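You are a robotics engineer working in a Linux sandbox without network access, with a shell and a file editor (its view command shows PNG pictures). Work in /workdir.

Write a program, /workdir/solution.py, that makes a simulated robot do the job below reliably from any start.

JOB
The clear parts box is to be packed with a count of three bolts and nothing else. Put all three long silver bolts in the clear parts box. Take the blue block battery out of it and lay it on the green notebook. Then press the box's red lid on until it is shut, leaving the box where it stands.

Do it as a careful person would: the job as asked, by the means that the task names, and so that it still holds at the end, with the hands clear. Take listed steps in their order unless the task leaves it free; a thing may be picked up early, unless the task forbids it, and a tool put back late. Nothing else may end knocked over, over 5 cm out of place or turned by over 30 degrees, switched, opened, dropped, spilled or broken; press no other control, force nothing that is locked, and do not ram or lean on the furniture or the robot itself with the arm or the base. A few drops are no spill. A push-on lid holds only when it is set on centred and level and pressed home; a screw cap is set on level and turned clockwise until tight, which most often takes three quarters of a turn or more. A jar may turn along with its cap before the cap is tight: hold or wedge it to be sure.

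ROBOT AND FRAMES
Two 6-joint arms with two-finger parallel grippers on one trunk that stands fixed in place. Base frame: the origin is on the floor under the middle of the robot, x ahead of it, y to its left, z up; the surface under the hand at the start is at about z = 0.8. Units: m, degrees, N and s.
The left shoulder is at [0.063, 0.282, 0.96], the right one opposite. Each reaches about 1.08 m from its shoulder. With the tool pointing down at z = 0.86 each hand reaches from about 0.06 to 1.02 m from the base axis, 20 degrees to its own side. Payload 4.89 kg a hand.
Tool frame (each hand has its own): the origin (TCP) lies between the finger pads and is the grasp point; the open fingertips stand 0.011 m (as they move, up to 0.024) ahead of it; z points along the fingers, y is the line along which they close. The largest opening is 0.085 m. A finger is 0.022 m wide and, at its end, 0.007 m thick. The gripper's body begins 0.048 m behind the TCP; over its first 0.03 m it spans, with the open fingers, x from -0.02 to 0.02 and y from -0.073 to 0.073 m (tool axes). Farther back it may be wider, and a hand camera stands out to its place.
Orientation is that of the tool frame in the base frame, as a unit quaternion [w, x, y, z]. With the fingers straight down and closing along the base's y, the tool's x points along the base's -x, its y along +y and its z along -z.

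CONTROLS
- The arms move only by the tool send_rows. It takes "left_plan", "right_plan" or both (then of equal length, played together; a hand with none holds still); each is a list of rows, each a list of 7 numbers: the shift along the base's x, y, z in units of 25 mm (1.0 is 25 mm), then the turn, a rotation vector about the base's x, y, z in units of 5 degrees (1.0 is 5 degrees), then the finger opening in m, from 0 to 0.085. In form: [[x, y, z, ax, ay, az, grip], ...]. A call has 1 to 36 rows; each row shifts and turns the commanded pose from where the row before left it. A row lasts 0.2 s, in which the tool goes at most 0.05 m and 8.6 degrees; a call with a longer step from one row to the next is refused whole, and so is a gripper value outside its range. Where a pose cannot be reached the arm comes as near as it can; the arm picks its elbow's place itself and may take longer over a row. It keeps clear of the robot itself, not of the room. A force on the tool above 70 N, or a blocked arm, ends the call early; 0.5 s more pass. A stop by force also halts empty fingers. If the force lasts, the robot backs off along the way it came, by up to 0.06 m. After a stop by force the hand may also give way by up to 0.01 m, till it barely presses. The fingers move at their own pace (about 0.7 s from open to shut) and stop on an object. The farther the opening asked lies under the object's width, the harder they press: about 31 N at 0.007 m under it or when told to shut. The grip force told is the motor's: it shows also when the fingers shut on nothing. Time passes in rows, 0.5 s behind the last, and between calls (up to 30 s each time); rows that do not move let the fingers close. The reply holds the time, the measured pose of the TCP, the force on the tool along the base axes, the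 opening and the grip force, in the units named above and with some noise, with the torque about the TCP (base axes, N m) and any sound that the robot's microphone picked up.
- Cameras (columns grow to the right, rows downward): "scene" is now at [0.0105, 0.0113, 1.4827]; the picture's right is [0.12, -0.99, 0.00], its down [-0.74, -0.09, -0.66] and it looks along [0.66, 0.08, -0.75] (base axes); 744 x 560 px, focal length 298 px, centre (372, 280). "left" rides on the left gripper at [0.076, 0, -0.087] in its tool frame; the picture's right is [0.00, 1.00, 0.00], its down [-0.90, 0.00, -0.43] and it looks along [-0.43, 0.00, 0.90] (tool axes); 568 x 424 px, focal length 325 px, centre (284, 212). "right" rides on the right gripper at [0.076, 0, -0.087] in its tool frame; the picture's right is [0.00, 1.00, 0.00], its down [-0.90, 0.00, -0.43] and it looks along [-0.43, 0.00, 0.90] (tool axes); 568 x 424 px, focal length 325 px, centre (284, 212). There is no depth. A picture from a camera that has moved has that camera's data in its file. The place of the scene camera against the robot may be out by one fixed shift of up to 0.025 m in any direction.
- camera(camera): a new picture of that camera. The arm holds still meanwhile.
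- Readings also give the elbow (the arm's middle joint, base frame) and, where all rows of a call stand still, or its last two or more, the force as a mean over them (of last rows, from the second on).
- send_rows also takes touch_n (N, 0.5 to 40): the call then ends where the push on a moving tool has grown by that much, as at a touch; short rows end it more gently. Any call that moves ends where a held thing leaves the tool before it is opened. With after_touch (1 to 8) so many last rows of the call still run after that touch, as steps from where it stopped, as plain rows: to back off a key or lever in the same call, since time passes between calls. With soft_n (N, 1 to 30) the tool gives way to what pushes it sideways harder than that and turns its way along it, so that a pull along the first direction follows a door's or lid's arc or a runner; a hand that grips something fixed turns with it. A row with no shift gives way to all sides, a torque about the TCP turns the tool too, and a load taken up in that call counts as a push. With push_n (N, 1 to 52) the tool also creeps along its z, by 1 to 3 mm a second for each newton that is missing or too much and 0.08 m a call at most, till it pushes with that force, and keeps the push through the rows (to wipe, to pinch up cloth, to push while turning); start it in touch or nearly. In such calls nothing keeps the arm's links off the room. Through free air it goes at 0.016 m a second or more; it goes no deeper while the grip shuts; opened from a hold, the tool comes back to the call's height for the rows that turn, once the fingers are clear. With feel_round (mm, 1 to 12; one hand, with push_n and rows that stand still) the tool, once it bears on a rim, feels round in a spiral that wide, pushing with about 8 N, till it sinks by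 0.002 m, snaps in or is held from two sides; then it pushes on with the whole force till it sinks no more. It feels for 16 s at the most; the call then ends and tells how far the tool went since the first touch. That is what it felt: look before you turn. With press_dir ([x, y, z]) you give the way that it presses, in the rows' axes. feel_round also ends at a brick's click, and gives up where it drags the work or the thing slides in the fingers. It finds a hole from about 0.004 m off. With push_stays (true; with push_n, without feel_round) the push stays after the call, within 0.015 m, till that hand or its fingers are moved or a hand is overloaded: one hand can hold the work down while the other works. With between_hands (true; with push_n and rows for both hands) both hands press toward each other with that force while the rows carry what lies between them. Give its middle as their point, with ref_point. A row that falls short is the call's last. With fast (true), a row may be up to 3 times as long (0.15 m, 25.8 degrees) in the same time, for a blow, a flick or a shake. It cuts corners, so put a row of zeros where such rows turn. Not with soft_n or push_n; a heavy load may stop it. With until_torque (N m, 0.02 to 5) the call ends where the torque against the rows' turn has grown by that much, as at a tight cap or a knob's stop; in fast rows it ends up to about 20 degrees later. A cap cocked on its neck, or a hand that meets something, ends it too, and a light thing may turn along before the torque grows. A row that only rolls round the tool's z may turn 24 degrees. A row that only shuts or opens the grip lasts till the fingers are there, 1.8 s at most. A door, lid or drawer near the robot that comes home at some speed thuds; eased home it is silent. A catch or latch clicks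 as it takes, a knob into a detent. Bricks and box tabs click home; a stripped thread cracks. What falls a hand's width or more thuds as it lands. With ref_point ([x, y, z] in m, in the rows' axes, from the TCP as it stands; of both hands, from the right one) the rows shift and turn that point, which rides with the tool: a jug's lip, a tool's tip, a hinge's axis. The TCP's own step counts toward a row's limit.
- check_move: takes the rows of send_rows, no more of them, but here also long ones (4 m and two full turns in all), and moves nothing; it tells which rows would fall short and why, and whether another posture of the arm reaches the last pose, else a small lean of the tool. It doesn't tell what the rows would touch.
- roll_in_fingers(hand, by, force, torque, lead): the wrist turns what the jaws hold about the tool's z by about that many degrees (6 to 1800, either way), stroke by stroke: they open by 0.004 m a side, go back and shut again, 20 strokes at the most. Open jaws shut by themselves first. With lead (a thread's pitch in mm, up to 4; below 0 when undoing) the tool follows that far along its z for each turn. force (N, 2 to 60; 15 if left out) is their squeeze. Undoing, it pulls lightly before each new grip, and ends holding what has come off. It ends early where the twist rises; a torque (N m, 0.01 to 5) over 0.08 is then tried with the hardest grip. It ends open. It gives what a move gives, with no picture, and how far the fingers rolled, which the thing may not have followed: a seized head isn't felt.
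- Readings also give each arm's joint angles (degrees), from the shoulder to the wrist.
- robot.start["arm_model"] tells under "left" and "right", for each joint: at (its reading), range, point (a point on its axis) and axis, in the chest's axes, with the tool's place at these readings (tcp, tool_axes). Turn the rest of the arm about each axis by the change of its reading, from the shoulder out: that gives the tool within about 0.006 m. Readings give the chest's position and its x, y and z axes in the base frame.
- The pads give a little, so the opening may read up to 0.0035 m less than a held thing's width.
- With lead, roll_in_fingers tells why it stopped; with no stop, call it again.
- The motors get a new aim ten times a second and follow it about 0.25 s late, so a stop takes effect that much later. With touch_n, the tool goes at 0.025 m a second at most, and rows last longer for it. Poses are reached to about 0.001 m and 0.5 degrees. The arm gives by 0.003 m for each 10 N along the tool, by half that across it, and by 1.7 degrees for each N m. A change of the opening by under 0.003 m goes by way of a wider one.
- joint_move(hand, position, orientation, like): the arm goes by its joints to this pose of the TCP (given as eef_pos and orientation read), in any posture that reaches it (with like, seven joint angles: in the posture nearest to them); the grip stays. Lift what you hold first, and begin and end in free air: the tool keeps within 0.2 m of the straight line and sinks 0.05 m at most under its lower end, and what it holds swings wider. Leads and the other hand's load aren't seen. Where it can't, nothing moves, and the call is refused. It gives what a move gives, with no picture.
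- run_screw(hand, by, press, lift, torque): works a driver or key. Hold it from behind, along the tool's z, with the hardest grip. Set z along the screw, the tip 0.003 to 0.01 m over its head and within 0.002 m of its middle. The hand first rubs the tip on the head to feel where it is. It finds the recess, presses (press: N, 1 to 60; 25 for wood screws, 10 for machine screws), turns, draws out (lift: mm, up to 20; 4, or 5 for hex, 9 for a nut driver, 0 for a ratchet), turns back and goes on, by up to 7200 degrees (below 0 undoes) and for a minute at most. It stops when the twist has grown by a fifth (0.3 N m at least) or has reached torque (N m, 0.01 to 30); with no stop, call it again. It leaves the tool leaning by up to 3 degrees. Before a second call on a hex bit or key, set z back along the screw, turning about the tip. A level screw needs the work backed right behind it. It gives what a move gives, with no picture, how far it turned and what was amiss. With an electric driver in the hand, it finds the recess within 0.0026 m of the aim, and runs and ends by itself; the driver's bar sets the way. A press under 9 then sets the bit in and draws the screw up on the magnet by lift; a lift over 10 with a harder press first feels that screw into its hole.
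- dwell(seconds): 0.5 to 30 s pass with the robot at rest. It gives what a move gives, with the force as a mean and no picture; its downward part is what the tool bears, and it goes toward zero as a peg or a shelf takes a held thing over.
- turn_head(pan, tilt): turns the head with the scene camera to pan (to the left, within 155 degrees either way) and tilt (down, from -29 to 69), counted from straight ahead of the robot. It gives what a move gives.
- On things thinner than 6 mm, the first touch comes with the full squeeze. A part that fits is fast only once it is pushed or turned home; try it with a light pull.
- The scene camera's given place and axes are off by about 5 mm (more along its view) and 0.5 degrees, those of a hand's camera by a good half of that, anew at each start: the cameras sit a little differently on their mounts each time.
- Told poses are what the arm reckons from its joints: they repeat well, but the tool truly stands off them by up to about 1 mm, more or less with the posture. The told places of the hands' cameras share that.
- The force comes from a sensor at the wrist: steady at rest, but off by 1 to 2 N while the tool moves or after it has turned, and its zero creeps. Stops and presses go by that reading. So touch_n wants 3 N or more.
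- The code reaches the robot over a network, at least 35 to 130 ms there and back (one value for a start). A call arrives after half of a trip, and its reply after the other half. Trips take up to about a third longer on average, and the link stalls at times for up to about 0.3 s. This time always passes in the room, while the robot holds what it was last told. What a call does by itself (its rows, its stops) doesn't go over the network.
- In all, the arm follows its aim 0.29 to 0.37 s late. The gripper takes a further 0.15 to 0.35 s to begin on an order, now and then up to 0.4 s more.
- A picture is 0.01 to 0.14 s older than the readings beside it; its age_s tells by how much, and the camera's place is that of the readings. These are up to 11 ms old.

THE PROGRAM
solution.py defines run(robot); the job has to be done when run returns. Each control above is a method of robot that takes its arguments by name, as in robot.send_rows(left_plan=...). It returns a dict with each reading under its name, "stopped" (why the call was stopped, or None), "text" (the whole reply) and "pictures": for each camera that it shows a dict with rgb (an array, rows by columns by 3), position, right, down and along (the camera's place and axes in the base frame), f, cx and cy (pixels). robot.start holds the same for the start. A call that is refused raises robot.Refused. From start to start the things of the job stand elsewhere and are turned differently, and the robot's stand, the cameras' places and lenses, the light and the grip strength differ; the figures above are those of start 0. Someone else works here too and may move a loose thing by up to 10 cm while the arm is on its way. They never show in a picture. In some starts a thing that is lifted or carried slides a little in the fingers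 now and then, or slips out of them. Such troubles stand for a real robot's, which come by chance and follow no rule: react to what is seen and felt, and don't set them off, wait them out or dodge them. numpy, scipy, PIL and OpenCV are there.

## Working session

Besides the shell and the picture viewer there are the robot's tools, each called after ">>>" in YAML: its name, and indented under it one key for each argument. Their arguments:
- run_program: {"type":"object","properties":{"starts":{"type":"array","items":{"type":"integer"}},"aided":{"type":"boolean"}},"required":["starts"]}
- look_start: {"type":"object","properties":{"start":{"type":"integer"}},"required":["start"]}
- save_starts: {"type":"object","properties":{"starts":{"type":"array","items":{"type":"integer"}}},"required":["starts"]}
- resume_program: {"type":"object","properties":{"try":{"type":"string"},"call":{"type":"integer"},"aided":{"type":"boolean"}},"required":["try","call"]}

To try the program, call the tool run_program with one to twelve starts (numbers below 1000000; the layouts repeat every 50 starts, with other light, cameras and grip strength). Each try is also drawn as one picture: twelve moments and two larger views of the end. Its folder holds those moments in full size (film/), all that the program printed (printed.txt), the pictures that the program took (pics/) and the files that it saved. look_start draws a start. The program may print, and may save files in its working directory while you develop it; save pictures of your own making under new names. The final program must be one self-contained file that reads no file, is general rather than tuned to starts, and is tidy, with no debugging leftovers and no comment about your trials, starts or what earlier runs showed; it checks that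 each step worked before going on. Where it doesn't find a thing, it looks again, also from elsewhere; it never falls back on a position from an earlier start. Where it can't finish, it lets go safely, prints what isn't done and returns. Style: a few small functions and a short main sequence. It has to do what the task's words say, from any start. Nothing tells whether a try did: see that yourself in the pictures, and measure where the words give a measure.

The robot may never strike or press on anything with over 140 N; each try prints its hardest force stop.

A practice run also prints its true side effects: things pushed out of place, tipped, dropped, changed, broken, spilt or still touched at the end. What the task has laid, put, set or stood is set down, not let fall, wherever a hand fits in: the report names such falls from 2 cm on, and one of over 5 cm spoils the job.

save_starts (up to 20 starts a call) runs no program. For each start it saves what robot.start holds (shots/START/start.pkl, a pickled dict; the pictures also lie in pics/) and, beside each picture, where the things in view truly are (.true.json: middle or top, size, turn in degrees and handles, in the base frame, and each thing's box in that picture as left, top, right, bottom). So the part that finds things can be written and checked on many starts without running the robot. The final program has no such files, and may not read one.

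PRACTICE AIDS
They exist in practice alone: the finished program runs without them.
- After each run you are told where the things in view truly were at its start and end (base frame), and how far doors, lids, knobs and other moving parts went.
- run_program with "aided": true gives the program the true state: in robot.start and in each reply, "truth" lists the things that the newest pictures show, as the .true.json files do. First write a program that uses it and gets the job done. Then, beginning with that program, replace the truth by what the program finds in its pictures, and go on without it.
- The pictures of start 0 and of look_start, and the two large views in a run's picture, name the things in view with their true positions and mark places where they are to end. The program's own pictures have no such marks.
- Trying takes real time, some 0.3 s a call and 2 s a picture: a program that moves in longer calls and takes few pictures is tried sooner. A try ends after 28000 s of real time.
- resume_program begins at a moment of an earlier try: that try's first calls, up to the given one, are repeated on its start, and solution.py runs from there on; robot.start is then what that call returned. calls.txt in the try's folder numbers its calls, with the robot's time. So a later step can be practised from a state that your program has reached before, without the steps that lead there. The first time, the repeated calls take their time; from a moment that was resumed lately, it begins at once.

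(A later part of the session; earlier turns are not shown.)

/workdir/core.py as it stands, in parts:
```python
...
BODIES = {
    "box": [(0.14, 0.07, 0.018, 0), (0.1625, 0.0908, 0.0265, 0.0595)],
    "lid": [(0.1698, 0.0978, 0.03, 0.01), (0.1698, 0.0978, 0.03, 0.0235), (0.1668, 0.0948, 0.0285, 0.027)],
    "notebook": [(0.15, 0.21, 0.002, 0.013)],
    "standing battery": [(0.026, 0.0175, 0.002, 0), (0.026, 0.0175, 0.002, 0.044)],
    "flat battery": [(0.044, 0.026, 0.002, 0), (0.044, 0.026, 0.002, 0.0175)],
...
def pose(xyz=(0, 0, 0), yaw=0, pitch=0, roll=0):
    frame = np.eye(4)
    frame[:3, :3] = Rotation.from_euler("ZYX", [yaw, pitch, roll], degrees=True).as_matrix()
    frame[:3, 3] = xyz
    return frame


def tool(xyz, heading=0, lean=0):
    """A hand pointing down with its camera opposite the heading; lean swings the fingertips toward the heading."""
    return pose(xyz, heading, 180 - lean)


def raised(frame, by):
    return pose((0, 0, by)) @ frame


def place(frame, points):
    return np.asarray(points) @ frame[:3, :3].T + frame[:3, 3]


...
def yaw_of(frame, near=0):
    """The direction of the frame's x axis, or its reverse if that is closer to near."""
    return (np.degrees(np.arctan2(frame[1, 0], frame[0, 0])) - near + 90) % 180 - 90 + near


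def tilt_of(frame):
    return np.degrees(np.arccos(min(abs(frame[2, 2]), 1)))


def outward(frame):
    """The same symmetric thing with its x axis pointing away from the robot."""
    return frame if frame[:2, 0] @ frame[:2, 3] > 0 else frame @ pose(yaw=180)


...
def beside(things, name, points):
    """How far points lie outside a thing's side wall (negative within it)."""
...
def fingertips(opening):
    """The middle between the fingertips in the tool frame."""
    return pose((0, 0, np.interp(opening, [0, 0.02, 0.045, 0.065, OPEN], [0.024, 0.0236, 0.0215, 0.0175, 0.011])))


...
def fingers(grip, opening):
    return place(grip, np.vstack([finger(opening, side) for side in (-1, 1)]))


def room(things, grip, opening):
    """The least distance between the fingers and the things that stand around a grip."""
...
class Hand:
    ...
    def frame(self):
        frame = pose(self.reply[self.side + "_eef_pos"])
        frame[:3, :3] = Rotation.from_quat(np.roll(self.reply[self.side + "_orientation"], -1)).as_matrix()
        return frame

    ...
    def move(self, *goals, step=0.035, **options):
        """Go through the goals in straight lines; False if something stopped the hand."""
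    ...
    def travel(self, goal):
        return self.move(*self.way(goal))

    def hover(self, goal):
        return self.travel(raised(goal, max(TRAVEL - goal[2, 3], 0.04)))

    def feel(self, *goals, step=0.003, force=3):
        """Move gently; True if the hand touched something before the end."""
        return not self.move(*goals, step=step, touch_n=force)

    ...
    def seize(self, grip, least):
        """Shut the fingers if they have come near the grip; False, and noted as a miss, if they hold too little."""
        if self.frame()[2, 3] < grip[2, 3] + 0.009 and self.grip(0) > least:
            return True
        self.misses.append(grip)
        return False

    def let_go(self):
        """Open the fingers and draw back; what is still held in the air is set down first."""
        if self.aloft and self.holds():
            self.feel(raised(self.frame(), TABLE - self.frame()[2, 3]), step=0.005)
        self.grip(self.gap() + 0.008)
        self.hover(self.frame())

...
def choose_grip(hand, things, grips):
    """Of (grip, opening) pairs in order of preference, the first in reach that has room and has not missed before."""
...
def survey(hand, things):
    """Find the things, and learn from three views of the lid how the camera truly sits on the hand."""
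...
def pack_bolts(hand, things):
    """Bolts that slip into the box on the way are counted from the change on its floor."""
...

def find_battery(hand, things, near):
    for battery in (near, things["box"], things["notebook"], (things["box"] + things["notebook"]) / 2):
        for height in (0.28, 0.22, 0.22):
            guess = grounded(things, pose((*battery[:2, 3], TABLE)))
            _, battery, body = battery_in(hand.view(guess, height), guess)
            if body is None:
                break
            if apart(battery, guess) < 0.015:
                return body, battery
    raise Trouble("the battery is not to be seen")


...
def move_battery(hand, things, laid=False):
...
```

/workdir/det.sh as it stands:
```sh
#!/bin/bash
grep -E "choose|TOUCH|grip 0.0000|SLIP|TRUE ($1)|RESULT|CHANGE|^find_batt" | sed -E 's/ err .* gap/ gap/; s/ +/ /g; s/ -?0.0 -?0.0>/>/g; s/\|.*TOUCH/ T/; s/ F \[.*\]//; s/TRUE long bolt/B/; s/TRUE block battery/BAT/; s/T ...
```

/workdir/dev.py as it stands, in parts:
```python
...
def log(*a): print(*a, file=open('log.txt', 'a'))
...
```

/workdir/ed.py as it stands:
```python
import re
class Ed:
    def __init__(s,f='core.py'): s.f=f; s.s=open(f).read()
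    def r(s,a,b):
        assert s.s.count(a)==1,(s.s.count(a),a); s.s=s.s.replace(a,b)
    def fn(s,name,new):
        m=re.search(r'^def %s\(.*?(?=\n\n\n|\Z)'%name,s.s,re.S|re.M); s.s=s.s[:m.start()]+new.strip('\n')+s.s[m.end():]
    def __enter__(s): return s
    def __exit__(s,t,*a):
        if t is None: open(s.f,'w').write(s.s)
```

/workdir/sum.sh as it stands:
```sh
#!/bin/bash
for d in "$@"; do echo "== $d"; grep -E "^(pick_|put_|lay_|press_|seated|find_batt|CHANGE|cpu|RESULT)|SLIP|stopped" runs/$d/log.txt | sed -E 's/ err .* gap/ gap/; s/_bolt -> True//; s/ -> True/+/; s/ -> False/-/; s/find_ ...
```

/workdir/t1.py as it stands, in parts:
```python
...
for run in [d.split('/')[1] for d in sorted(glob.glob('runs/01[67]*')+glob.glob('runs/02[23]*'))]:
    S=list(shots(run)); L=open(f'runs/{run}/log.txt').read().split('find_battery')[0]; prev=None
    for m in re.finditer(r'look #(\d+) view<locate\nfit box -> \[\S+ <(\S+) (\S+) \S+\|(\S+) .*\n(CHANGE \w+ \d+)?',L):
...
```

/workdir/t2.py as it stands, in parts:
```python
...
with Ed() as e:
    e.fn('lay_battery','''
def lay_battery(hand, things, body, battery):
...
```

```bash
cd /workdir && cat > p.py <<'E'
from ed import Ed
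with Ed() as e:
    e.fn('battery_grips','''
def battery_grips(body, battery):
    """A standing battery is taken aslant where there is room, so that the hand can tip it flat; else from above."""
    length, width, _, height = BODIES[body][-1]
    aslant = list(product([-0.003], [0], [28], (-90, 90, 0, 180))) if body == "standing battery" else []
    from_above = list(product((0, -0.005, 0.005), (0, -15, 15), (0, -15, 15), (0, 180, 90, -90)))
    for shift, roll, lean, yaw in aslant + from_above:
        span = length if yaw % 180 else width
        tips = battery @ pose(yaw=yaw) @ tool((shift, 0, height - 0.014), 0, lean) @ pose(roll=roll)
        grip, opening = tips @ inv(fingertips(span)), 1.2 * span + 0.006
        yield raised(grip, max(battery[2, 3] - fingers(grip, opening)[:, 2].min(), 0)), opening
''')
    e.r('''    goal = tool(target, 100, -62 if body == "standing battery" else 0) @''','''    goal = tool(target, 100, -62 if tilt_of(grip) > 25 else 0) @''')
E
python p.py; cat > e.py <<'E'


def experiment(robot):
    hand, things = Hand(robot, "left"), {}
    survey(hand, things)
    move_battery(hand, things)
    hand.let_go()
E
cat core.py dev.py e.py > solution.py
```

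```text
(no output)
```

>>> resume_program:
  try: "027_start14"
  call: 139
  aided: true

```text
start 14: the program crashed; ended at 379 s after 142 calls; force stops 0; side effects: block battery was dropped, not set down; block battery was let fall 5 cm into its place; picture: runs/028_start14/film.png
truly, at the start (base frame, m): long bolt middle [0.755, 0.004, 0.817], turned -45.0 degrees; clear parts box middle [0.905, 0.156, 0.83], turned -135.0 degrees; long bolt middle [0.685, 0.075, 0.817], turned -45.0 degrees; long bolt middle [0.698, -0.052, 0.817], turned -45.0 degrees; block battery middle [0.88, 0.131, 0.828], turned -135.0 degrees; notebook middle [0.69, 0.013, 0.806], turned 45.0 degrees; hand brush middle [0.498, -0.133, 0.818], turned -132.0 degrees; lid middle [0.619, -0.18, 0.818], turned -135.0 degrees; pliers middle [0.673, -0.291, 0.808], turned -143.0 degrees
truly, at the end (base frame, m): long bolt middle [0.91, 0.165, 0.806], turned -62.0 degrees; clear parts box middle [0.896, 0.152, 0.83], turned -138.0 degrees; long bolt middle [0.905, 0.164, 0.81], turned -33.0 degrees; long bolt middle [0.918, 0.174, 0.806], turned -54.0 degrees; block battery middle [0.849, 0.123, 0.828], turned -47.0 degrees; notebook middle [0.691, 0.013, 0.806], turned 45.0 degrees; hex key middle [1.015, 0.053, 0.802], turned -125.0 degrees; spare servo middle [0.962, -0.049, 0.821], turned -150.0 degrees; cross screwdriver middle [0.824, -0.145, 0.815], turned -131.0 degrees; spare servo middle [1.039, -0.049, 0.821], turned -110.0 degrees; burnt out servo middle [1.015, -0.131, 0.82], turned -127.0 degrees; controller board middle [1.191, 0.034, 0.807], turned -133.0 degrees; lid middle [0.619, -0.18, 0.818], turned -135.0 degrees; breadboard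 middle [1.175, -0.031, 0.804], turned -129.0 degrees; pliers middle [0.673, -0.291, 0.808], turned -143.0 degrees; insulating tape middle [0.679, -0.467, 0.809], turned -135.0 degrees
truly, parts that move: fan rotor turns from 0 (shut) to 360 (open) degrees: 0 at the start, 0 to 0 on the way, 0 at the end; top tool cabinet drawer slides from 0 (shut) to 315 (open) mm: 0 at the start, 0 to 0 on the way, 0 at the end
Traceback (most recent call last):
  File "solution.py", line 762, in run
    try: globals().get('experiment', _run)(Spy(robot))
         ~~~~~~~~~~~~~~~~~~~~~~~~~~~~~~~~~^^^^^^^^^^^^
  File "solution.py", line 770, in experiment
    move_battery(hand, things)
    ~~~~~~~~~~~~^^^^^^^^^^^^^^
  File "solution.py", line 608, in move_battery
    raise Trouble("the battery does not lie on the notebook")
<run_path>.Trouble: the battery does not lie on the notebook
```

```bash
cd /workdir && ./det.sh "bl|cl" < runs/028_start14/log.txt | tr ';' '\n' | head -60
```

```text
 BOX [0.9, 0.153, 0.83] -136.0 0
 BAT [0.854, 0.122, 0.829] -45.0 151
 [standing <850.6 112.5 804.0|-44.1>]
G [<858.3 120.4 856.3|-134.1 -10.8 10.4> 0.0372]
 t228 feel <857.1 119.7 881.4 T 
 BOX [0.899, 0.153, 0.83] -137.0 0
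 BAT [0.852, 0.122, 0.829] -45.0 151
 [standing <849.0 113.5 804.0|-45.8>]
G [<848.3 112.8 856.3|-135.8 10.5 -10.7> 0.0372]
 t254 feel <848.8 112.8 885.5 T 
 [standing <848.4 113.4 804.0|-46.0>]
G [<852.0 125.2 855.5|-134.1 -21.1 0.0> 0.0372]
 t279 feel <852.5 125.0 886.8 T 
 BOX [0.897, 0.153, 0.83] -139.0 0
 BAT [0.849, 0.124, 0.829] -47.0 151
 [standing <844.9 115.8 804.0|-47.5>]
G [<844.5 123.6 856.3|-137.5 -11.1 -10.1> 0.0372]
 t305 feel <844.0 122.7 889.0 T 
 BOX [0.896, 0.153, 0.83] -139.0 0
 BAT [0.849, 0.125, 0.829] -48.0 151
 [standing <844.8 115.7 804.0|-48.8>]
G [<840.3 111.8 856.3|-138.8 9.9 -11.3> 0.0372]
 t330 feel <839.8 111.9 885.5 T 
 BAT [0.849, 0.124, 0.828] -47.0 151
 [standing <845.0 115.4 804.0|-47.9>]
G [<845.7 116.0 856.3|42.1 -10.1 11.1> 0.0372]
 t351 feel <846.1 116.3 883.9 T 
 BAT [0.848, 0.125, 0.828] -48.0 151
 [standing <844.4 115.6 804.0|-48.8>]
G [<849.0 119.7 856.8|131.2 -9.9 11.3> 0.027]
 t363 feel <848.8 119.6 879.8 T 
 [standing <844.5 116.0 804.0|-47.4>]
G [<840.6 104.3 855.5|44.6 21.1 -0.5> 0.0372]
 t377 feel <841.4 104.3 890.9 T 
```

```bash
cd /workdir && cat > t.py <<'E'
from tv import *
import re
def P(s):
    v=[float(x) for x in re.findall(r'-?\d+\.\d+',s)][:6]; return v
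def toolpose(v):
    f=np.eye(4); f[:3,3]=np.array(v[:3])/1000
    f[:3,:3]=(Rotation.from_rotvec([v[4],v[5],0],degrees=True)*Rotation.from_euler('z',v[3],degrees=True)).as_matrix()*[-1,1,-1]; return f
for run in ('027_start14','028_start14'):
  L=open(f'runs/{run}/log.txt').read().split('\n'); on=False
  for l in L:
    if l.startswith('find_battery'): on=True
    if l.startswith('fit box'): v=P(l[l.index('<'):]); box=pose(np.array(v[:3])/1000,v[3])
    if on and 'TOUCH' in l:
        g=toolpose(P(l[l.index('<'):])); gap=float(re.search(r'gap (\S+)',l)[1])
        p=fingers(g,gap); th={'box':box}
        side=beside(th,'box',p); above=p[:,2]-0.8603
        d=np.maximum(-side-0.004,above); i=d.argmin()
        print(l[:60].strip(),'| side %.1f above %.1f'%(side[i]*1000,above[i]*1000),place(inv(outward(box)),p[i])*1000,place(inv(g),p[i])*1000,'lowest',p[:,2].min().round(4), l[l.index(' F'):])
E
python t.py
```

```text
t196 feel <840.4 102.3 886.1|45.4 20.0 -19.6> err [-0.6 -0 | side -4.2 above 1.1 [-76.79 -22.1   61.36] [ 11.   -26.8   22.12] lowest 0.8614  F [0. 0. 1.] TOUCH 
t214 feel <841.4 122.9 887.0|-44.9 -19.9 -20.1> err [ 0.2 | side 2.9 above 1.2 [-84.19  17.3   61.51] [ 11.   -21.65  22.99] lowest 0.8615  F [0. 0. 1.] TOUCH 
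t230 feel <840.5 103.0 886.1|43.7 19.4 -20.4> err [-0.2 -0 | side -1.5 above 1.0 [-76.29  31.6   61.31] [11.   26.35 22.2 ] lowest 0.8613  F [ 0. -0.  1.] TOUCH 
t248 feel <841.9 122.6 887.0|-43.9 -19.4 -20.3> err [ 0.7 | side 3.1 above 1.2 [-84.3   17.03  61.52] [ 11.   -21.75  22.97] lowest 0.8615  F [-0.  0.  1.] TOUCH 
t264 feel <840.7 103.4 886.0|43.3 19.1 -20.4> err [ 0.   0 | side -1.1 above 1.0 [-75.96  32.81  61.26] [11.   26.8  22.12] lowest 0.8613  F [ 0. -0.  1.] TOUCH 
t281 feel <842.6 123.2 887.0|-47.7 -20.9 -18.9> err [ 0.4 | side -2.1 above 1.2 [-79.1   18.27  61.54] [ 11.   -17.45  23.02] lowest 0.8615  F [ 0. -0.  1.] TOUCH 
t228 feel <857.1 119.7 881.4|-134.1 -10.7 10.3> err [-1.2 | side -5.7 above 2.5 [-70.78  32.18  62.81] [-11.   -26.8   22.12] lowest 0.8572  F [1. 0. 1.] TOUCH 
t254 feel <848.8 112.8 885.5|-135.9 10.4 -10.4> err [ 0.5 | side -7.7 above 1.0 [-68.79  31.47  61.34] [-11.   -26.35  22.2 ] lowest 0.8611  F [ 0. -0.  1.] TOUCH 
t279 feel <852.5 125.0 886.8|-133.9 -20.8 0.1> err [ 0.5 - | side -6.4 above 2.1 [-70.59  31.21  62.4 ] [-11.   -26.6   22.16] lowest 0.8567  F [ 0. -0.  2.] TOUCH 
t305 feel <844.0 122.7 889.0|-137.3 -10.9 -10.0> err [-0.5 | side -6.3 above 0.5 [-70.79  31.2   60.82] [-11.   -26.35  22.2 ] lowest 0.8608  F [ 0. -0.  1.] TOUCH 
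t330 feel <839.8 111.9 885.5|-138.6 9.8 -11.4> err [-0.5 | side -2.8 above 0.9 [-74.3   32.38  61.2 ] [-11.   -26.8   22.12] lowest 0.8612  F [1. 0. 1.] TOUCH 
t351 feel <846.1 116.3 883.9|42.0 -10.1 11.2> err [ 0.4  0 | side -8.0 above 2.2 [-67.73  32.06  62.54] [-0.   26.8  22.12] lowest 0.8597  F [ 1. -0.  1.] TOUCH 
t363 feel <848.8 119.6 879.8|131.4 -10.0 11.3> err [-0.2 - | side -4.5 above 0.9 [-76.75  15.83  61.15] [-11.    13.65  22.99] lowest 0.852  F [ 0. -0.  2.] TOUCH 
t377 feel <841.4 104.3 890.9|44.6 20.8 -0.7> err [ 0.8 -0. | side -5.3 above 0.6 [-75.84 -21.39  60.87] [ 11.   -26.35  22.2 ] lowest 0.8609  F [-0.  0.  2.] TOUCH 
```

```bash
cd /workdir && cat > p.py <<'E'
from ed import Ed
with Ed() as e:
    e.r('(0, -0.005, 0.005), (0, -15, 15)','(0, -0.005, 0.005, -0.01, 0.01), (0, -15, 15)')
    e.r('''def beside(things, name, points):
    """How far points lie outside a thing's side wall (negative within it)."""
    x, y, z = place(inv(things[name]), points).T
    *sizes, heights = np.transpose(BODIES[name])''','''def beside(things, name, points, body=None):
    """How far points lie outside a thing's side wall (negative within it)."""
    x, y, z = place(inv(things[name]), points).T
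    *sizes, heights = np.transpose(BODIES[body or name])''')
    e.r('''            side = -side - 0.004
''','''            side = -beside(things, name, points, "box's hollow")
''')
    e.r('''    "lid": [(0.1698''','''    "box's hollow": [(0.132, 0.062, 0.026, 0), (0.154, 0.082, 0.034, 0.0595)],
    "lid": [(0.1698''')
    e.r('''    hand.hover(grip)
    hand.feel(grip, step=0.005)
    if not hand.seize(grip, 0.014):''','''    hand.travel(grip @ pose((0, 0, -0.065)))
    hand.feel(grip, step=0.005)
    if not hand.seize(grip, 0.014):''')
E
python p.py; cat core.py dev.py e.py > solution.py; cat e_batt.py
```

```text
def experiment(robot):
    hand, things = Hand(robot, "left"), {}
    survey(hand, things)
    for where, yaw in ((None, 0), ((-0.03, 0.0, 0.085), 20), ((-0.035, 0.01, 0.07), 90), ((-0.09, 0.0, 0.085), 90), ((-0.11, 0.02, 0.085), 0)):
        try:
            if where:
                body, b = find_battery(hand, things, things["notebook"])
                grip, hand.opening = choose_grip(hand, things, battery_grips(body, b))
                hand.hover(grip); hand.feel(grip); hand.grip(0)
                hand.move(raised(grip, 0.08), things["box"] @ tool(np.add(where, (0, 0, 0.025)), yaw, 10)); hand.grip(0.06); hand.let_go()
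                log('RESULT dropped', where)
            move_battery(hand, things)
        except Trouble as t: log('RESULT trouble', t); break
    hand.let_go()
```

>>> resume_program:
  try: "027_start14"
  call: 139
  aided: true

```text
start 14: the program ran to its end; ended at 291 s after 75 calls; force stops 0; side effects: none; picture: runs/029_start14/film.png
truly, at the start (base frame, m): long bolt middle [0.755, 0.004, 0.817], turned -45.0 degrees; clear parts box middle [0.905, 0.156, 0.83], turned -135.0 degrees; long bolt middle [0.685, 0.075, 0.817], turned -45.0 degrees; long bolt middle [0.698, -0.052, 0.817], turned -45.0 degrees; block battery middle [0.88, 0.131, 0.828], turned -135.0 degrees; notebook middle [0.69, 0.013, 0.806], turned 45.0 degrees; hand brush middle [0.498, -0.133, 0.818], turned -132.0 degrees; lid middle [0.619, -0.18, 0.818], turned -135.0 degrees; pliers middle [0.673, -0.291, 0.808], turned -143.0 degrees
truly, at the end (base frame, m): clear parts box middle [0.895, 0.153, 0.83], turned -138.0 degrees; block battery middle [0.72, 0.025, 0.822], turned -78.0 degrees; notebook middle [0.691, 0.013, 0.806], turned 45.0 degrees; cross screwdriver middle [0.824, -0.145, 0.815], turned -131.0 degrees; lid middle [0.619, -0.18, 0.818], turned -135.0 degrees; spare servo middle [0.962, -0.049, 0.821], turned -150.0 degrees; hand brush middle [0.498, -0.133, 0.818], turned -132.0 degrees; pliers middle [0.673, -0.291, 0.808], turned -143.0 degrees; spare servo middle [1.039, -0.049, 0.821], turned -110.0 degrees; burnt out servo middle [1.015, -0.131, 0.82], turned -127.0 degrees; insulating tape middle [0.679, -0.467, 0.809], turned -135.0 degrees; black fan lead middle [0.836, -0.333, 0.802]
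truly, parts that move: fan rotor turns from 0 (shut) to 360 (open) degrees: 0 at the start, 0 to 0 on the way, 0 at the end; top tool cabinet drawer slides from 0 (shut) to 315 (open) mm: 0 at the start, 0 to 0 on the way, 0 at the end
```

>>> resume_program:
  try: "027_start14"
  call: 122
  aided: true

```text
start 14: the program ran to its end; ended at 216 s after 43 calls; force stops 0; side effects: none; picture: runs/030_start14/film.png
truly, at the start (base frame, m): long bolt middle [0.755, 0.004, 0.817], turned -45.0 degrees; clear parts box middle [0.905, 0.156, 0.83], turned -135.0 degrees; long bolt middle [0.685, 0.075, 0.817], turned -45.0 degrees; long bolt middle [0.698, -0.052, 0.817], turned -45.0 degrees; block battery middle [0.88, 0.131, 0.828], turned -135.0 degrees; notebook middle [0.69, 0.013, 0.806], turned 45.0 degrees; hand brush middle [0.498, -0.133, 0.818], turned -132.0 degrees; lid middle [0.619, -0.18, 0.818], turned -135.0 degrees; pliers middle [0.673, -0.291, 0.808], turned -143.0 degrees
truly, at the end (base frame, m): clear parts box middle [0.901, 0.151, 0.83], turned -134.0 degrees; block battery middle [0.702, 0.021, 0.822], turned -80.0 degrees; notebook middle [0.691, 0.013, 0.806], turned 45.0 degrees; lid middle [0.619, -0.18, 0.818], turned -135.0 degrees; cross screwdriver middle [0.824, -0.145, 0.815], turned -131.0 degrees; hand brush middle [0.498, -0.133, 0.818], turned -132.0 degrees; spare servo middle [0.962, -0.049, 0.821], turned -150.0 degrees; pliers middle [0.673, -0.291, 0.808], turned -143.0 degrees; spare servo middle [1.039, -0.049, 0.821], turned -110.0 degrees; burnt out servo middle [1.015, -0.131, 0.82], turned -127.0 degrees; insulating tape middle [0.679, -0.467, 0.809], turned -135.0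 degrees
truly, parts that move: fan rotor turns from 0 (shut) to 360 (open) degrees: 0 at the start, 0 to 0 on the way, 0 at the end; top tool cabinet drawer slides from 0 (shut) to 315 (open) mm: 0 at the start, 0 to 0 on the way, 0 at the end
```

```bash
cd /workdir && for r in 029 030; do ./det.sh "bl|cl" < runs/${r}_start14/log.txt; done
```

```text
 BOX [0.9, 0.153, 0.83] -136.0 0; BAT [0.854, 0.122, 0.829] -45.0 151; [standing <850.7 112.7 804.0|-44.8>];G [<861.9 124.0 856.3|-134.8 -10.6 10.6> 0.0372]; g 0.0265 ; t233 move <862.4 123.9 922.3|-134.7 -10.6 10.9> gap 0.0 SLIP ; BOX [0.896, 0.152, 0.83] -137.0 0; BAT [0.852, 0.133, 0.828] 8.0 163; [standing <850.0 139.8 804.0|7.1>];G [<860.7 135.0 856.8|-172.9 14.9 1.8> 0.027]; t264 feel <860.7 134.0 859.6 T ; g 0.0239 ; t280 feel <703.2 13.1 878.4 T ; BOX [0.895, 0.153, 0.83] -138.0 0; BAT [0.72, 0.025, 0.822] -78.0 90; [flat <722.0 25.8 813.0|11.8>];
 BOX [0.902, 0.153, 0.83] -135.0 0; BAT [0.895, 0.156, 0.817] -35.0 84; [flat <893.3 154.9 804.0|55.4>];G [<893.3 154.9 829.1|145.4> 0.0588]; g 0.0491 ; t207 feel <699.6 23.5 850.8 T ; BOX [0.901, 0.151, 0.83] -134.0 0; BAT [0.702, 0.021, 0.822] -80.0 90; [flat <699.8 20.4 813.0|9.6>];
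```

```bash
cd /workdir && cat > e_batt.py <<'E'


def experiment(robot):
    hand, things = Hand(robot, "left"), {}
    rng = np.random.default_rng(int(robot.start['left_eef_pos'][0] * 1e4) + SEED)
    survey(hand, things)
    pack_bolts(hand, things)
    for k in range(9):
        try:
            body, b = find_battery(hand, things, things["notebook" if k else "box"])
            grip, hand.opening = choose_grip(hand, things, battery_grips(body, b))
            hand.travel(grip @ pose((0, 0, -0.065))); hand.feel(grip, step=0.005); hand.grip(0)
            where = (rng.uniform(-0.09, -0.025), rng.uniform(-0.025, 0.025), rng.uniform(0.1, 0.125))
            g = things["box"] @ tool(where, rng.uniform(-90, 90), rng.uniform(0, 50)) if k else raised(grip, rng.uniform(0.03, 0.066))
            hand.move(raised(grip, 0.08), g); hand.grip(0.06); hand.let_go()
            log('RESULT dropped')
            move_battery(hand, things)
        except Trouble as t: log('RESULT trouble', t); break
    hand.let_go()
SEED = 0
E
cat core.py dev.py e_batt.py > solution.py
```

```text
(no output)
```

>>> run_program:
  starts: [0,12,15,3,5]
  aided: true

```text
start 0: the program ran to its end; ended at 736 s after 513 calls; force stops 0; side effects: block battery was dropped, not set down; block battery was let fall 8 cm into its place; picture: runs/031_start0/film.png
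truly, at the start (base frame, m): long bolt middle [0.63, -0.009, 0.817], turned 127.0 degrees; clear parts box middle [0.87, 0.12, 0.83], turned -135.0 degrees; long bolt middle [0.69, -0.09, 0.817], turned 127.0 degrees; long bolt middle [0.694, 0.038, 0.817], turned 127.0 degrees; block battery middle [0.845, 0.096, 0.828], turned -135.0 degrees; notebook middle [0.693, -0.027, 0.806], turned -143.0 degrees; lid middle [0.583, -0.216, 0.818], turned -135.0 degrees; pliers middle [0.638, -0.327, 0.808], turned -143.0 degrees; cross screwdriver middle [0.788, -0.18, 0.815], turned -131.0 degrees; hand brush middle [0.462, -0.169, 0.818], turned -132.0 degrees; black fan lead middle [0.801, -0.369, 0.802]; insulating tape middle [0.644, -0.502, 0.809], turned -135.0 degrees; black banana plug middle [0.916, -0.259, 0.804], turned -135.0 degrees; fan rotor middle [0.912, -0.459, 0.848], turned to 0.0 degrees (shut 0.0, open 360.0); red fan lead middle [0.934, -0.348, 0.802]; test fan middle [0.912, -0.459, 0.844], turned -135.0 degrees
truly, at the end (base frame, m): long bolt middle [0.818, 0.058, 0.81], turned 129.0 degrees; clear parts box middle [0.853, 0.099, 0.83], turned -136.0 degrees; long bolt middle [0.807, 0.061, 0.807], turned 119.0 degrees; long bolt middle [0.813, 0.061, 0.806], turned 111.0 degrees; block battery middle [0.884, 0.126, 0.813], turned 96.0 degrees; notebook middle [0.693, -0.027, 0.806], turned -143.0 degrees; hex key middle [0.979, 0.018, 0.802], turned -125.0 degrees; spare servo middle [0.926, -0.085, 0.821], turned -150.0 degrees; spare servo middle [1.004, -0.085, 0.821], turned -110.0 degrees; cross screwdriver middle [0.788, -0.18, 0.815], turned -131.0 degrees; burnt out servo middle [0.979, -0.166, 0.82], turned -127.0 degrees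; controller board middle [1.156, -0.001, 0.807], turned -133.0 degrees; breadboard middle [1.14, -0.067, 0.804], turned -129.0 degrees; insulating tape middle [0.644, -0.502, 0.809], turned -135.0 degrees; upper arm link middle [1.305, 0.021, 0.903], turned to 42.8 degrees (shut 15.0, open 165.0)
truly, parts that move: fan rotor turns from 0 (shut) to 360 (open) degrees: 0 at the start, 0 to 0 on the way, 0 at the end; top tool cabinet drawer slides from 0 (shut) to 315 (open) mm: 0 at the start, 0 to 0 on the way, 0 at the end; upper arm link turns from 15 (shut) to 165 (open) degrees: 42.8 at the start, 42.8 to 42.8 on the way, 42.8 at the end

start 12: the program ran to its end; ended at 401 s after 426 calls; force stops 0; side effects: tub was pushed out of place; picture: runs/031_start12/film.png
truly, at the start (base frame, m): long bolt middle [0.749, -0.08, 0.817], turned -140.0 degrees; clear parts box middle [0.94, 0.12, 0.83], turned -135.0 degrees; long bolt middle [0.698, -0.018, 0.817], turned -140.0 degrees; block battery middle [0.916, 0.096, 0.828], turned -135.0 degrees; notebook middle [0.763, -0.016, 0.806], turned -50.0 degrees; hand brush middle [0.533, -0.169, 0.818], turned -132.0 degrees; lid middle [0.654, -0.216, 0.818], turned -135.0 degrees; pliers middle [0.709, -0.327, 0.808], turned -143.0 degrees
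truly, at the end (base frame, m): long bolt middle [0.999, 0.147, 0.807], turned -95.0 degrees; clear parts box middle [0.985, 0.151, 0.83], turned -146.0 degrees; long bolt middle [0.977, 0.15, 0.807], turned -50.0 degrees; long bolt middle [0.996, 0.149, 0.809], turned -71.0 degrees; block battery middle [1.024, 0.172, 0.815], turned -67.0 degrees; notebook middle [0.763, -0.016, 0.806], turned -50.0 degrees; hex key middle [1.05, 0.018, 0.802], turned -125.0 degrees; spare servo middle [0.997, -0.085, 0.821], turned -150.0 degrees; spare servo middle [1.075, -0.085, 0.821], turned -110.0 degrees; controller board middle [1.227, -0.001, 0.807], turned -133.0 degrees; breadboard middle [1.21, -0.067, 0.804], turned -129.0 degrees; burnt out servo middle [1.05, -0.166, 0.82], turned -127.0 degrees; cross screwdriver middle [0.859, -0.18, 0.815], turned -131.0 degrees; upper arm link middle [1.376, 0.021, 0.903], turned to 42.8 degrees (shut 15.0, open 165.0); shoulder servo lead middle [1.311, -0.091, 0.876]; small robot arm middle [1.364, 0.004, 0.824], turned -131.0 degrees
truly, parts that move: top tool cabinet drawer slides from 0 (shut) to 315 (open) mm: 0 at the start, 0 to 0 on the way, 0 at the end; upper arm link turns from 15 (shut) to 165 (open) degrees: 42.8 at the start, 42.8 to 42.8 on the way, 42.8 at the end

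start 15: the program ran to its end; ended at 708 s after 485 calls; force stops 0; side effects: none; picture: runs/031_start15/film.png
truly, at the start (base frame, m): long bolt middle [0.815, 0.082, 0.817], turned -36.0 degrees; clear parts box middle [0.94, 0.191, 0.83], turned -135.0 degrees; long bolt middle [0.734, 0.141, 0.817], turned -36.0 degrees; long bolt middle [0.768, 0.017, 0.817], turned -36.0 degrees; block battery middle [0.916, 0.166, 0.828], turned -135.0 degrees; notebook middle [0.75, 0.08, 0.806], turned 54.0 degrees; hand brush middle [0.533, -0.098, 0.818], turned -132.0 degrees; lid middle [0.654, -0.145, 0.818], turned -135.0 degrees; pliers middle [0.709, -0.256, 0.808], turned -143.0 degrees; cross screwdriver middle [0.859, -0.109, 0.815], turned -131.0 degrees
truly, at the end (base frame, m): long bolt middle [0.945, 0.207, 0.806], turned 131.0 degrees; clear parts box middle [0.952, 0.202, 0.83], turned -139.0 degrees; long bolt middle [0.955, 0.189, 0.807], turned -36.0 degrees; block battery middle [0.754, 0.083, 0.822], turned -169.0 degrees; notebook middle [0.75, 0.08, 0.806], turned 54.0 degrees; lid middle [0.654, -0.145, 0.818], turned -135.0 degrees; cross screwdriver middle [0.859, -0.109, 0.815], turned -131.0 degrees; spare servo middle [0.997, -0.014, 0.821], turned -150.0 degrees; hand brush middle [0.533, -0.098, 0.818], turned -132.0 degrees; pliers middle [0.709, -0.256, 0.808], turned -143.0 degrees; spare servo middle [1.075, -0.014, 0.821], turned -110.0 degrees; burnt out servo middle [1.05, -0.095, 0.82], turned -127.0 degrees
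truly, parts that move: fan rotor turns from 0 (shut) to 360 (open) degrees: 0 at the start, 0 to 0 on the way, 0 at the end; top tool cabinet drawer slides from 0 (shut) to 315 (open) mm: 0 at the start, 0 to 0 on the way, 0 at the end; upper arm link turns from 15 (shut) to 165 (open) degrees: 42.8 at the start, 42.8 to 42.8 on the way, 42.8 at the end

start 3: the program ran to its end; ended at 568 s after 584 calls; force stops 0; side effects: tub was pushed out of place; block battery was dropped, not set down; picture: runs/031_start3/film.png
truly, at the start (base frame, m): long bolt middle [0.712, 0.001, 0.817], turned 136.0 degrees; clear parts box middle [0.976, 0.156, 0.83], turned -135.0 degrees; long bolt middle [0.784, -0.069, 0.817], turned 136.0 degrees; long bolt middle [0.768, 0.058, 0.817], turned 136.0 degrees; block battery middle [0.951, 0.131, 0.828], turned -135.0 degrees; notebook middle [0.777, -0.006, 0.806], turned -134.0 degrees; hand brush middle [0.568, -0.133, 0.818], turned -132.0 degrees; lid middle [0.689, -0.18, 0.818], turned -135.0 degrees; pliers middle [0.744, -0.291, 0.808], turned -143.0 degrees
truly, at the end (base frame, m): long bolt middle [1.029, 0.187, 0.81], turned 108.0 degrees; clear parts box middle [1.026, 0.174, 0.83], turned -126.0 degrees; long bolt middle [1.033, 0.193, 0.807], turned 144.0 degrees; long bolt middle [1.028, 0.175, 0.807], turned 115.0 degrees; block battery middle [1.057, 0.19, 0.815], turned 139.0 degrees; notebook middle [0.776, -0.003, 0.806], turned -133.0 degrees; hex key middle [1.085, 0.053, 0.802], turned -125.0 degrees; wire offcut middle [1.095, 0.015, 0.801], turned -55.0 degrees; spare servo middle [1.032, -0.049, 0.821], turned -150.0 degrees; spare servo middle [1.11, -0.049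, 0.821], turned -110.0 degrees; cross screwdriver middle [0.894, -0.145, 0.815], turned -131.0 degrees; controller board middle [1.262, 0.034, 0.807], turned -133.0 degrees; burnt out servo middle [1.085, -0.131, 0.82], turned -127.0 degrees; breadboard middle [1.246, -0.031, 0.804], turned -129.0 degrees
truly, parts that move: fan rotor turns from 0 (shut) to 360 (open) degrees: 0 at the start, 0 to 0 on the way, 0 at the end; top tool cabinet drawer slides from 0 (shut) to 315 (open) mm: 0 at the start, 0 to 0 on the way, 0 at the end; upper arm link turns from 15 (shut) to 165 (open) degrees: 42.8 at the start, 42.8 to 42.8 on the way, 42.8 at the end

start 5: the program ran to its end; ended at 387 s after 266 calls; force stops 0; side effects: block battery on the floor; block battery was dropped, not set down; picture: runs/031_start5/film.png
truly, at the start (base frame, m): long bolt middle [0.587, -0.001, 0.817], turned 143.0 degrees; clear parts box middle [0.87, 0.12, 0.83], turned -135.0 degrees; long bolt middle [0.667, -0.061, 0.817], turned 143.0 degrees; long bolt middle [0.635, 0.063, 0.817], turned 143.0 degrees; block battery middle [0.845, 0.095, 0.828], turned -135.0 degrees; notebook middle [0.652, 0.0, 0.806], turned -127.0 degrees; lid middle [0.583, -0.216, 0.818], turned -135.0 degrees; hand brush middle [0.462, -0.169, 0.818], turned -132.0 degrees; pliers middle [0.638, -0.327, 0.808], turned -143.0 degrees
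truly, at the end (base frame, m): long bolt middle [0.885, 0.13, 0.807], turned 133.0 degrees; clear parts box middle [0.871, 0.112, 0.83], turned -130.0 degrees; long bolt middle [0.884, 0.124, 0.807], turned 136.0 degrees; long bolt middle [0.875, 0.121, 0.807], turned 134.0 degrees; block battery middle [0.475, 0.971, 0.009], turned -59.0 degrees; notebook middle [0.652, 0.0, 0.806], turned -127.0 degrees; hex key middle [0.979, 0.018, 0.802], turned -125.0 degrees; spare servo middle [0.926, -0.085, 0.821], turned -150.0 degrees; cross screwdriver middle [0.788, -0.18, 0.815], turned -131.0 degrees; spare servo middle [1.004, -0.085, 0.821], turned -110.0 degrees; lid middle [0.583, -0.216, 0.818], turned -135.0 degrees; burnt out servo middle [0.979, -0.166, 0.82], turned -127.0 degrees; insulating tape middle [0.643, -0.502, 0.809], turned -135.0 degrees; hand brush middle [0.462, -0.169, 0.818], turned -132.0 degrees
truly, parts that move: fan rotor turns from 0 (shut) to 360 (open) degrees: 0 at the start, 0 to 0 on the way, 0 at the end; top tool cabinet drawer slides from 0 (shut) to 315 (open) mm: 0 at the start, 0 to 0 on the way, 0 at the end
```

```bash
cd /workdir && ./sum.sh 031_start{0,12,15,3,5} | sed 's/lay_battery//g; s/RESULT dropped;/| /g'
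```

```text
== 031_start0
pick;put;T275;pick;put;T247;pick;put;T157;standing;| standing;+;edgewise;edgewise;| flat;+;flat;flat;| flat;+;flat;flat;| flat;+;flat;flat;| flat;+;flat;flat;| standing;+;edgewise;edgewise;| edgewise;+;edgewise;edgewise;| flat;+;flat;flat;| flat;-;flat;-;flat;-;flat;-;flat;-;flat;-;flat;-;flat;-;RESULT trouble the battery does not lie on the notebook;cpu 39 shots 94;
== 031_start12
pick;put;T300;pick_bolt-;F0;pick;put;T145;pick;put;T298;standing;| standing;+;standing;+;flat;flat;| flat;  t277 move <963.9 144.9 863.8> SLIP ;-;flat;-;flat;-;flat;-;flat;  t348 move <989.3 155.1 862.8> SLIP ;-;flat;  t364 move <997.3 161.1 859.7> SLIP ;-;flat;-;flat;-;RESULT trouble the battery does not lie on the notebook;cpu 24 shots 55;
== 031_start15
pick_bolt-;F0;pick;put;T310;pick_bolt-;F0;pick_bolt-;F0;pick;put;T252;pick;put;T147;standing;| edgewise;+;edgewise;edgewise;| edgewise;+;edgewise;edgewise;| edgewise;+;edgewise;edgewise;| edgewise;+;edgewise;edgewise;| edgewise;  t453 move <746.0 78.4 881.0> SLIP ;-;edgewise;+;edgewise;edgewise;| edgewise;+;edgewise;edgewise;| flat;+;flat;flat;| edgewise;+;edgewise;edgewise;| flat;+;flat;cpu 37 shots 84;
== 031_start3
pick;put;T358;pick;put;T112;pick;put;T311;standing;| standing;+;standing;+;flat;flat;| flat;+;flat;flat;| flat;+;flat;flat;| flat;+;flat;flat;| flat;+;flat;flat;| flat;-;flat;-;flat;RESULT trouble a thing lies out of reach;cpu 28 shots 64;
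== 031_start5
pick_bolt-;F0;pick;put;T316;pick;put;T199;pick;put;T104;standing;| standing;+;standing;+;flat;flat;| flat;+;flat;flat;| flat;+;flat;flat;| RESULT trouble the battery is not to be seen;cpu 22 shots 50;
```

```bash
cd /workdir && for s in 12 15 5; do sed '/^find_battery/,$d' runs/031_start$s/log.txt | ./det.sh "long|note" | cut -c1-1300; done
```

```text
 B [0.749, -0.08, 0.817] -140.0 0; B [0.698, -0.018, 0.817] -140.0 0; TRUE notebook [0.763, -0.016, 0.806] -50.0 0; B [0.826, -0.016, 0.817] -140.0 0;G [<748.1 -81.1 836.6|40.0> 0.02]; t46 feel <748.1 -81.1 837.0 T ; g 0.0034 ; B [0.952, 0.134, 0.89] -44.0 30; B [0.824, -0.014, 0.816] -140.0 30; B [0.696, -0.016, 0.816] -140.0 30; B [0.95, 0.131, 0.807] -49.0 90;CHANGE True 300;G [<696.2 -17.7 836.6|40.0> 0.02]; t75 feel <696.2 -17.9 837.1 T ; g 0.0 ; B [0.745, -0.078, 0.816] -101.0 30;CHANGE False 0;G [<745.8 -79.6 836.6|76.0> 0.02]; t95 feel <745.5 -79.3 837.0 T ; g 0.0034 ; B [0.825, -0.014, 0.816] -140.0 30; B [0.949, 0.13, 0.89] -44.0 33; B [0.95, 0.131, 0.807] -50.0 90; B [0.948, 0.132, 0.811] -39.0 24;CHANGE True 145;G [<824.5 -16.0 836.6|40.0> 0.02]; t124 feel <824.5 -15.2 837.1 T ; g 0.0034 ; B [0.946, 0.128, 0.891] -45.0 29; B [0.951, 0.132, 0.807] -51.0 90; B [0.941, 0.124, 0.807] -50.0 90; B [0.949, 0.133, 0.811] -38.0 20;CHANGE True 298;
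 B [0.815, 0.082, 0.817] -36.0 0; B [0.734, 0.141, 0.817] -36.0 0; B [0.768, 0.017, 0.817] -36.0 0; TRUE notebook [0.75, 0.08, 0.806] 54.0 0;G [<736.2 139.7 836.6|144.0> 0.02]; t44 feel <735.9 140.2 837.1 T ; g 0.0035 ; B [0.814, 0.08, 0.816] -36.0 30; B [0.736, 0.143, 0.815] -31.0 150; B [0.767, 0.015, 0.816] -36.0 30;CHANGE False 0;G [<768.3 15.5 836.6|144.0> 0.02]; t65 feel <768.6 15.0 837.0 T ; g 0.0035 ; B [0.951, 0.206, 0.89] -44.0 27; B [0.964, 0.232, 0.807] -17.0 90;CHANGE True 310;G [<814.6 80.7 836.6|144.0> 0.02]; t93 feel <814.9 80.1 837.0 T ; g 0.0035 ; B [0.815, 0.082, 0.816] -39.0 90;CHANGE False 0;G [<814.4 81.9 836.6|144.0> 0.02]; t113 feel <814.3 82.1 837.0 T ; g 0.004 ; B [0.819, 0.088, 0.815] -29.0 150;CHANGE False 0;G [<820.0 87.5 836.6|-28.0> 0.02]; t136 feel <820.2 87.7 836.9 T ; g 0.0035 ; B [0.95, 0.202, 0.89] 134.0 148; B [0.958, 0.205, 0.807] 123.0 30;CHANGE True 252;G [<736.7 144.1 836.6|148.0> 0.02]; t167 feel <736.8 144.6 837.1 T ; g 0.0035 ; B [0.948, 0.199, 0.889] -44.0 144; B [0.958, 0.206, 0.807] 124.0 30; B [0.953, 0.204, 0.809] -29.0 54;CHANGE True 147;
 B [0.587, -0.001, 0.817] 143.0 0; B [0.667, -0.061, 0.817] 143.0 0; B [0.635, 0.063, 0.817] 143.0 0; TRUE notebook [0.652, 0.0, 0.806] -127.0 0;G [<634.4 62.6 836.6|144.0> 0.02]; t46 feel <634.5 63.0 837.1 T ; g 0.0 ; B [0.588, 0.001, 0.816] 143.0 30; B [0.668, -0.06, 0.816] 143.0 30; B [0.688, 0.044, 0.816] 146.0 30;CHANGE False 0;G [<587.8 0.2 836.6|140.0> 0.02]; t66 feel <587.6 -0.0 836.8 T ; g 0.0036 ; B [0.881, 0.135, 0.891] 136.0 33; B [0.687, 0.044, 0.816] 146.0 30; B [0.884, 0.134, 0.807] 130.0 90;CHANGE True 316;G [<687.1 43.3 836.6|144.0> 0.02]; t94 feel <687.2 42.3 837.1 T ; g 0.0036 ; B [0.878, 0.133, 0.891] 137.0 33; B [0.874, 0.127, 0.807] 131.0 30;CHANGE True 199;G [<667.0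 -60.3 836.6|140.0> 0.02]; t122 feel <667.6 -60.1 836.8 T ; g 0.0036 ; B [0.876, 0.128, 0.89] 137.0 34; t132 feel <870.2 132.4 839.1 T ; B [0.885, 0.134, 0.807] 129.0 90; B [0.881, 0.127, 0.807] 135.0 90; B [0.872, 0.127, 0.807] 133.0 30;CHANGE True 104;
```

```bash
cd /workdir && for s in 0 12 3; do n=$(grep -n "RESULT dropped" runs/031_start$s/log.txt | tail -1 | cut -d: -f1); tail -n +$n runs/031_start$s/log.txt | ./det.sh "bl|cl" | cut -c1-900; done
```

```text
RESULT dropped; BOX [0.841, 0.097, 0.83] -134.0 0; BAT [0.872, 0.125, 0.813] 99.0 90; [flat <869.5 123.8 804.0|8.5>];G [<869.5 123.8 830.6|8.5> 0.0372]; t604 feel <869.6 123.7 841.7 T ; BOX [0.842, 0.098, 0.83] -134.0 0; BAT [0.873, 0.126, 0.813] 99.0 90; [flat <869.5 125.3 804.0|9.0>];G [<865.6 114.2 833.7|97.0 16.8 -12.7> 0.0588]; t620 feel <863.3 110.2 846.8 T ; BOX [0.846, 0.097, 0.83] -135.0 0; BAT [0.877, 0.125, 0.813] 98.0 90; [flat <873.8 124.4 804.0|7.6>];G [<859.0 116.4 834.2|9.6 17.0 -12.5> 0.0372]; t637 feel <855.0 111.5 849.0 T ; BOX [0.846, 0.096, 0.83] -133.0 0; BAT [0.877, 0.124, 0.813] 99.0 90; [flat <873.7 123.3 804.0|8.9>];G [<878.7 124.1 830.6|-171.1> 0.0372]; t663 feel <877.7 124.3 842.2 T ; BOX [0.848, 0.097, 0.83] -132.0 0; BAT [0.877, 0.125, 0.813] 100.0 90; [flat <874.2 124.8 804.0|10.1>];G [<871.4 108.6 833.7|98.1 17.1 -12.4> 0.0588]; t683 feel <863.2 96.5 872.6
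RESULT dropped; BOX [0.941, 0.123, 0.83] -135.0 0; BAT [0.968, 0.152, 0.816] -63.0 98; [flat <967.9 150.8 804.0|27.1>];G [<965.2 143.8 831.8|117.1 6.8 -13.4> 0.0588]; t274 feel <963.4 144.3 836.2 T ; g 0.0277 ; t277 move <963.9 144.9 863.8|116.9 7.0 -14.0> gap 0.0 SLIP ; BOX [0.952, 0.131, 0.83] -137.0 0; BAT [0.987, 0.159, 0.815] -63.0 97; [flat <986.3 157.7 804.0|27.1>];G [<981.1 155.5 833.7|119.1 -6.1 -20.2> 0.0588]; t290 feel <971.0 158.8 863.2 T ; BOX [0.954, 0.132, 0.83] -138.0 0; BAT [0.989, 0.16, 0.815] -63.0 97; [flat <988.1 158.2 804.0|26.7>];G [<978.3 153.3 829.8|26.7 6.7 -13.4> 0.0372]; t306 feel <973.4 151.6 845.9 T ; BOX [0.954, 0.133, 0.83] -138.0 0; BAT [0.989, 0.161, 0.815] -63.0 97; [flat <988.9 159.1 804.0|26.9>];G [<979.3 165.9 833.7|-61.1 -6.2 -20.2> 0.0588]; t327 feel <967.4 168.4 864.1 T ; BOX [0.956, 0.136, 0.83] -140.0 0; BAT [0.992, 0.162, 0.815] -65.0 97; [flat
RESULT dropped; BOX [0.979, 0.156, 0.83] -131.0 0; BAT [1.013, 0.163, 0.816] 139.0 86; [flat <1014.0 163.8 804.0|50.0>];G [<998.6 169.4 833.7|-38.0 2.2 -21.0> 0.0588]; t483 feel <997.4 168.7 836.8 T ; g 0.0047 ; BOX [1.006, 0.167, 0.83] -128.0 0; BAT [1.038, 0.18, 0.816] 140.0 85; [flat <1039.5 181.1 804.0|50.6>];G [<1024.0 186.5 833.7|-37.4 2.4 -21.0> 0.0588]; t537 feel <1024.0 185.3 836.6 T ; g 0.0127 ; BOX [1.026, 0.174, 0.83] -126.0 0; BAT [1.057, 0.19, 0.815] 139.0 85; [flat <1058.9 191.1 804.0|49.5>];RESULT trouble a thing lies out of reach;
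```

```bash
cd /workdir && cat > p.py <<'E'
from ed import Ed
with Ed() as e:
    e.r('''def lay_battery(hand, things, body, battery):''','''def slide_battery(hand, things, body, battery):
    """With the shut fingers on its top, slide the battery to the middle of the box and turn it crosswise."""
    box, height = things["box"], BODIES[body][-1][3]
    heading = yaw_of(box @ pose(yaw=90), 90)
    press = tool(place(0.85 * battery + 0.15 * box, (0, 0, height)), yaw_of(battery, heading)) @ inv(fingertips(0))
    hand.opening = 0
    if hand.hover(press) and hand.feel(raised(press, -0.008), step=0.005) and hand.frame()[2, 3] < press[2, 3] + 0.012:
        hand.move(tool((*box[:2, 3], hand.frame()[2, 3]), heading), step=0.005, push_n=4)


def lay_battery(hand, things, body, battery):''')
    e.r('''    hand.travel(grip @ pose((0, 0, -0.065)))
''','''    if room(things, grip, hand.opening) < 0 and beside(things, "box", battery[:3, 3]) < 0:
        slide_battery(hand, things, body, battery)
        return False
    hand.travel(grip @ pose((0, 0, -0.065)))
''')
E
python p.py; cat core.py dev.py e.py > solution.py
for s in 0 12 3; do n=$(grep -n "RESULT dropped" runs/031_start$s/log.txt | tail -1 | cut -d: -f1); t=$(head -$n runs/031_start$s/log.txt | grep -oE "^  t[0-9]+" | tail -1 | tr -d ' t'); echo $s $t; awk -v t=$t '$2>t-1.5 && $2<t+1' runs/031_start$s/calls.txt; done
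```

```text
0 587
408 586.0 s send_rows
409 587.1 s send_rows
410 587.1 s check_move
12 262
192 260.6 s send_rows
193 261.6 s send_rows
194 261.7 s check_move
3 464
322 463.0 s send_rows
323 464.1 s send_rows
324 464.2 s check_move
```

>>> resume_program:
  try: "031_start12"
  call: 193
  aided: true

```text
start 12: the program crashed; ended at 441 s after 152 calls; force stops 0; side effects: block battery was dropped, not set down; block battery was let fall 8 cm into its place; picture: runs/032_start12/film.png
truly, at the start (base frame, m): long bolt middle [0.749, -0.08, 0.817], turned -140.0 degrees; clear parts box middle [0.94, 0.12, 0.83], turned -135.0 degrees; long bolt middle [0.698, -0.018, 0.817], turned -140.0 degrees; block battery middle [0.916, 0.096, 0.828], turned -135.0 degrees; notebook middle [0.763, -0.016, 0.806], turned -50.0 degrees; hand brush middle [0.533, -0.169, 0.818], turned -132.0 degrees; lid middle [0.654, -0.216, 0.818], turned -135.0 degrees; pliers middle [0.709, -0.327, 0.808], turned -143.0 degrees
truly, at the end (base frame, m): long bolt middle [0.965, 0.133, 0.807], turned -72.0 degrees; clear parts box middle [0.941, 0.123, 0.83], turned -135.0 degrees; long bolt middle [0.939, 0.123, 0.807], turned -39.0 degrees; long bolt middle [0.955, 0.127, 0.81], turned -19.0 degrees; block battery middle [0.968, 0.152, 0.816], turned -63.0 degrees; notebook middle [0.763, -0.016, 0.806], turned -50.0 degrees; hex key middle [1.05, 0.018, 0.802], turned -125.0 degrees; spare servo middle [0.997, -0.085, 0.821], turned -150.0 degrees; spare servo middle [1.075, -0.085, 0.821], turned -110.0 degrees; controller board middle [1.227, -0.001, 0.807], turned -133.0 degrees; burnt out servo middle [1.05, -0.166, 0.82], turned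 -127.0 degrees; cross screwdriver middle [0.859, -0.18, 0.815], turned -131.0 degrees; breadboard middle [1.21, -0.067, 0.804], turned -129.0 degrees; shoulder servo lead middle [1.311, -0.091, 0.876]
truly, parts that move: top tool cabinet drawer slides from 0 (shut) to 315 (open) mm: 0 at the start, 0 to 0 on the way, 0 at the end; upper arm link turns from 15 (shut) to 165 (open) degrees: 42.8 at the start, 42.8 to 42.8 on the way, 42.8 at the end
Traceback (most recent call last):
  File "solution.py", line 776, in run
    try: globals().get('experiment', _run)(Spy(robot))
         ~~~~~~~~~~~~~~~~~~~~~~~~~~~~~~~~~^^^^^^^^^^^^
  File "solution.py", line 784, in experiment
    move_battery(hand, things)
    ~~~~~~~~~~~~^^^^^^^^^^^^^^
  File "solution.py", line 622, in move_battery
    raise Trouble("the battery does not lie on the notebook")
<run_path>.Trouble: the battery does not lie on the notebook
```

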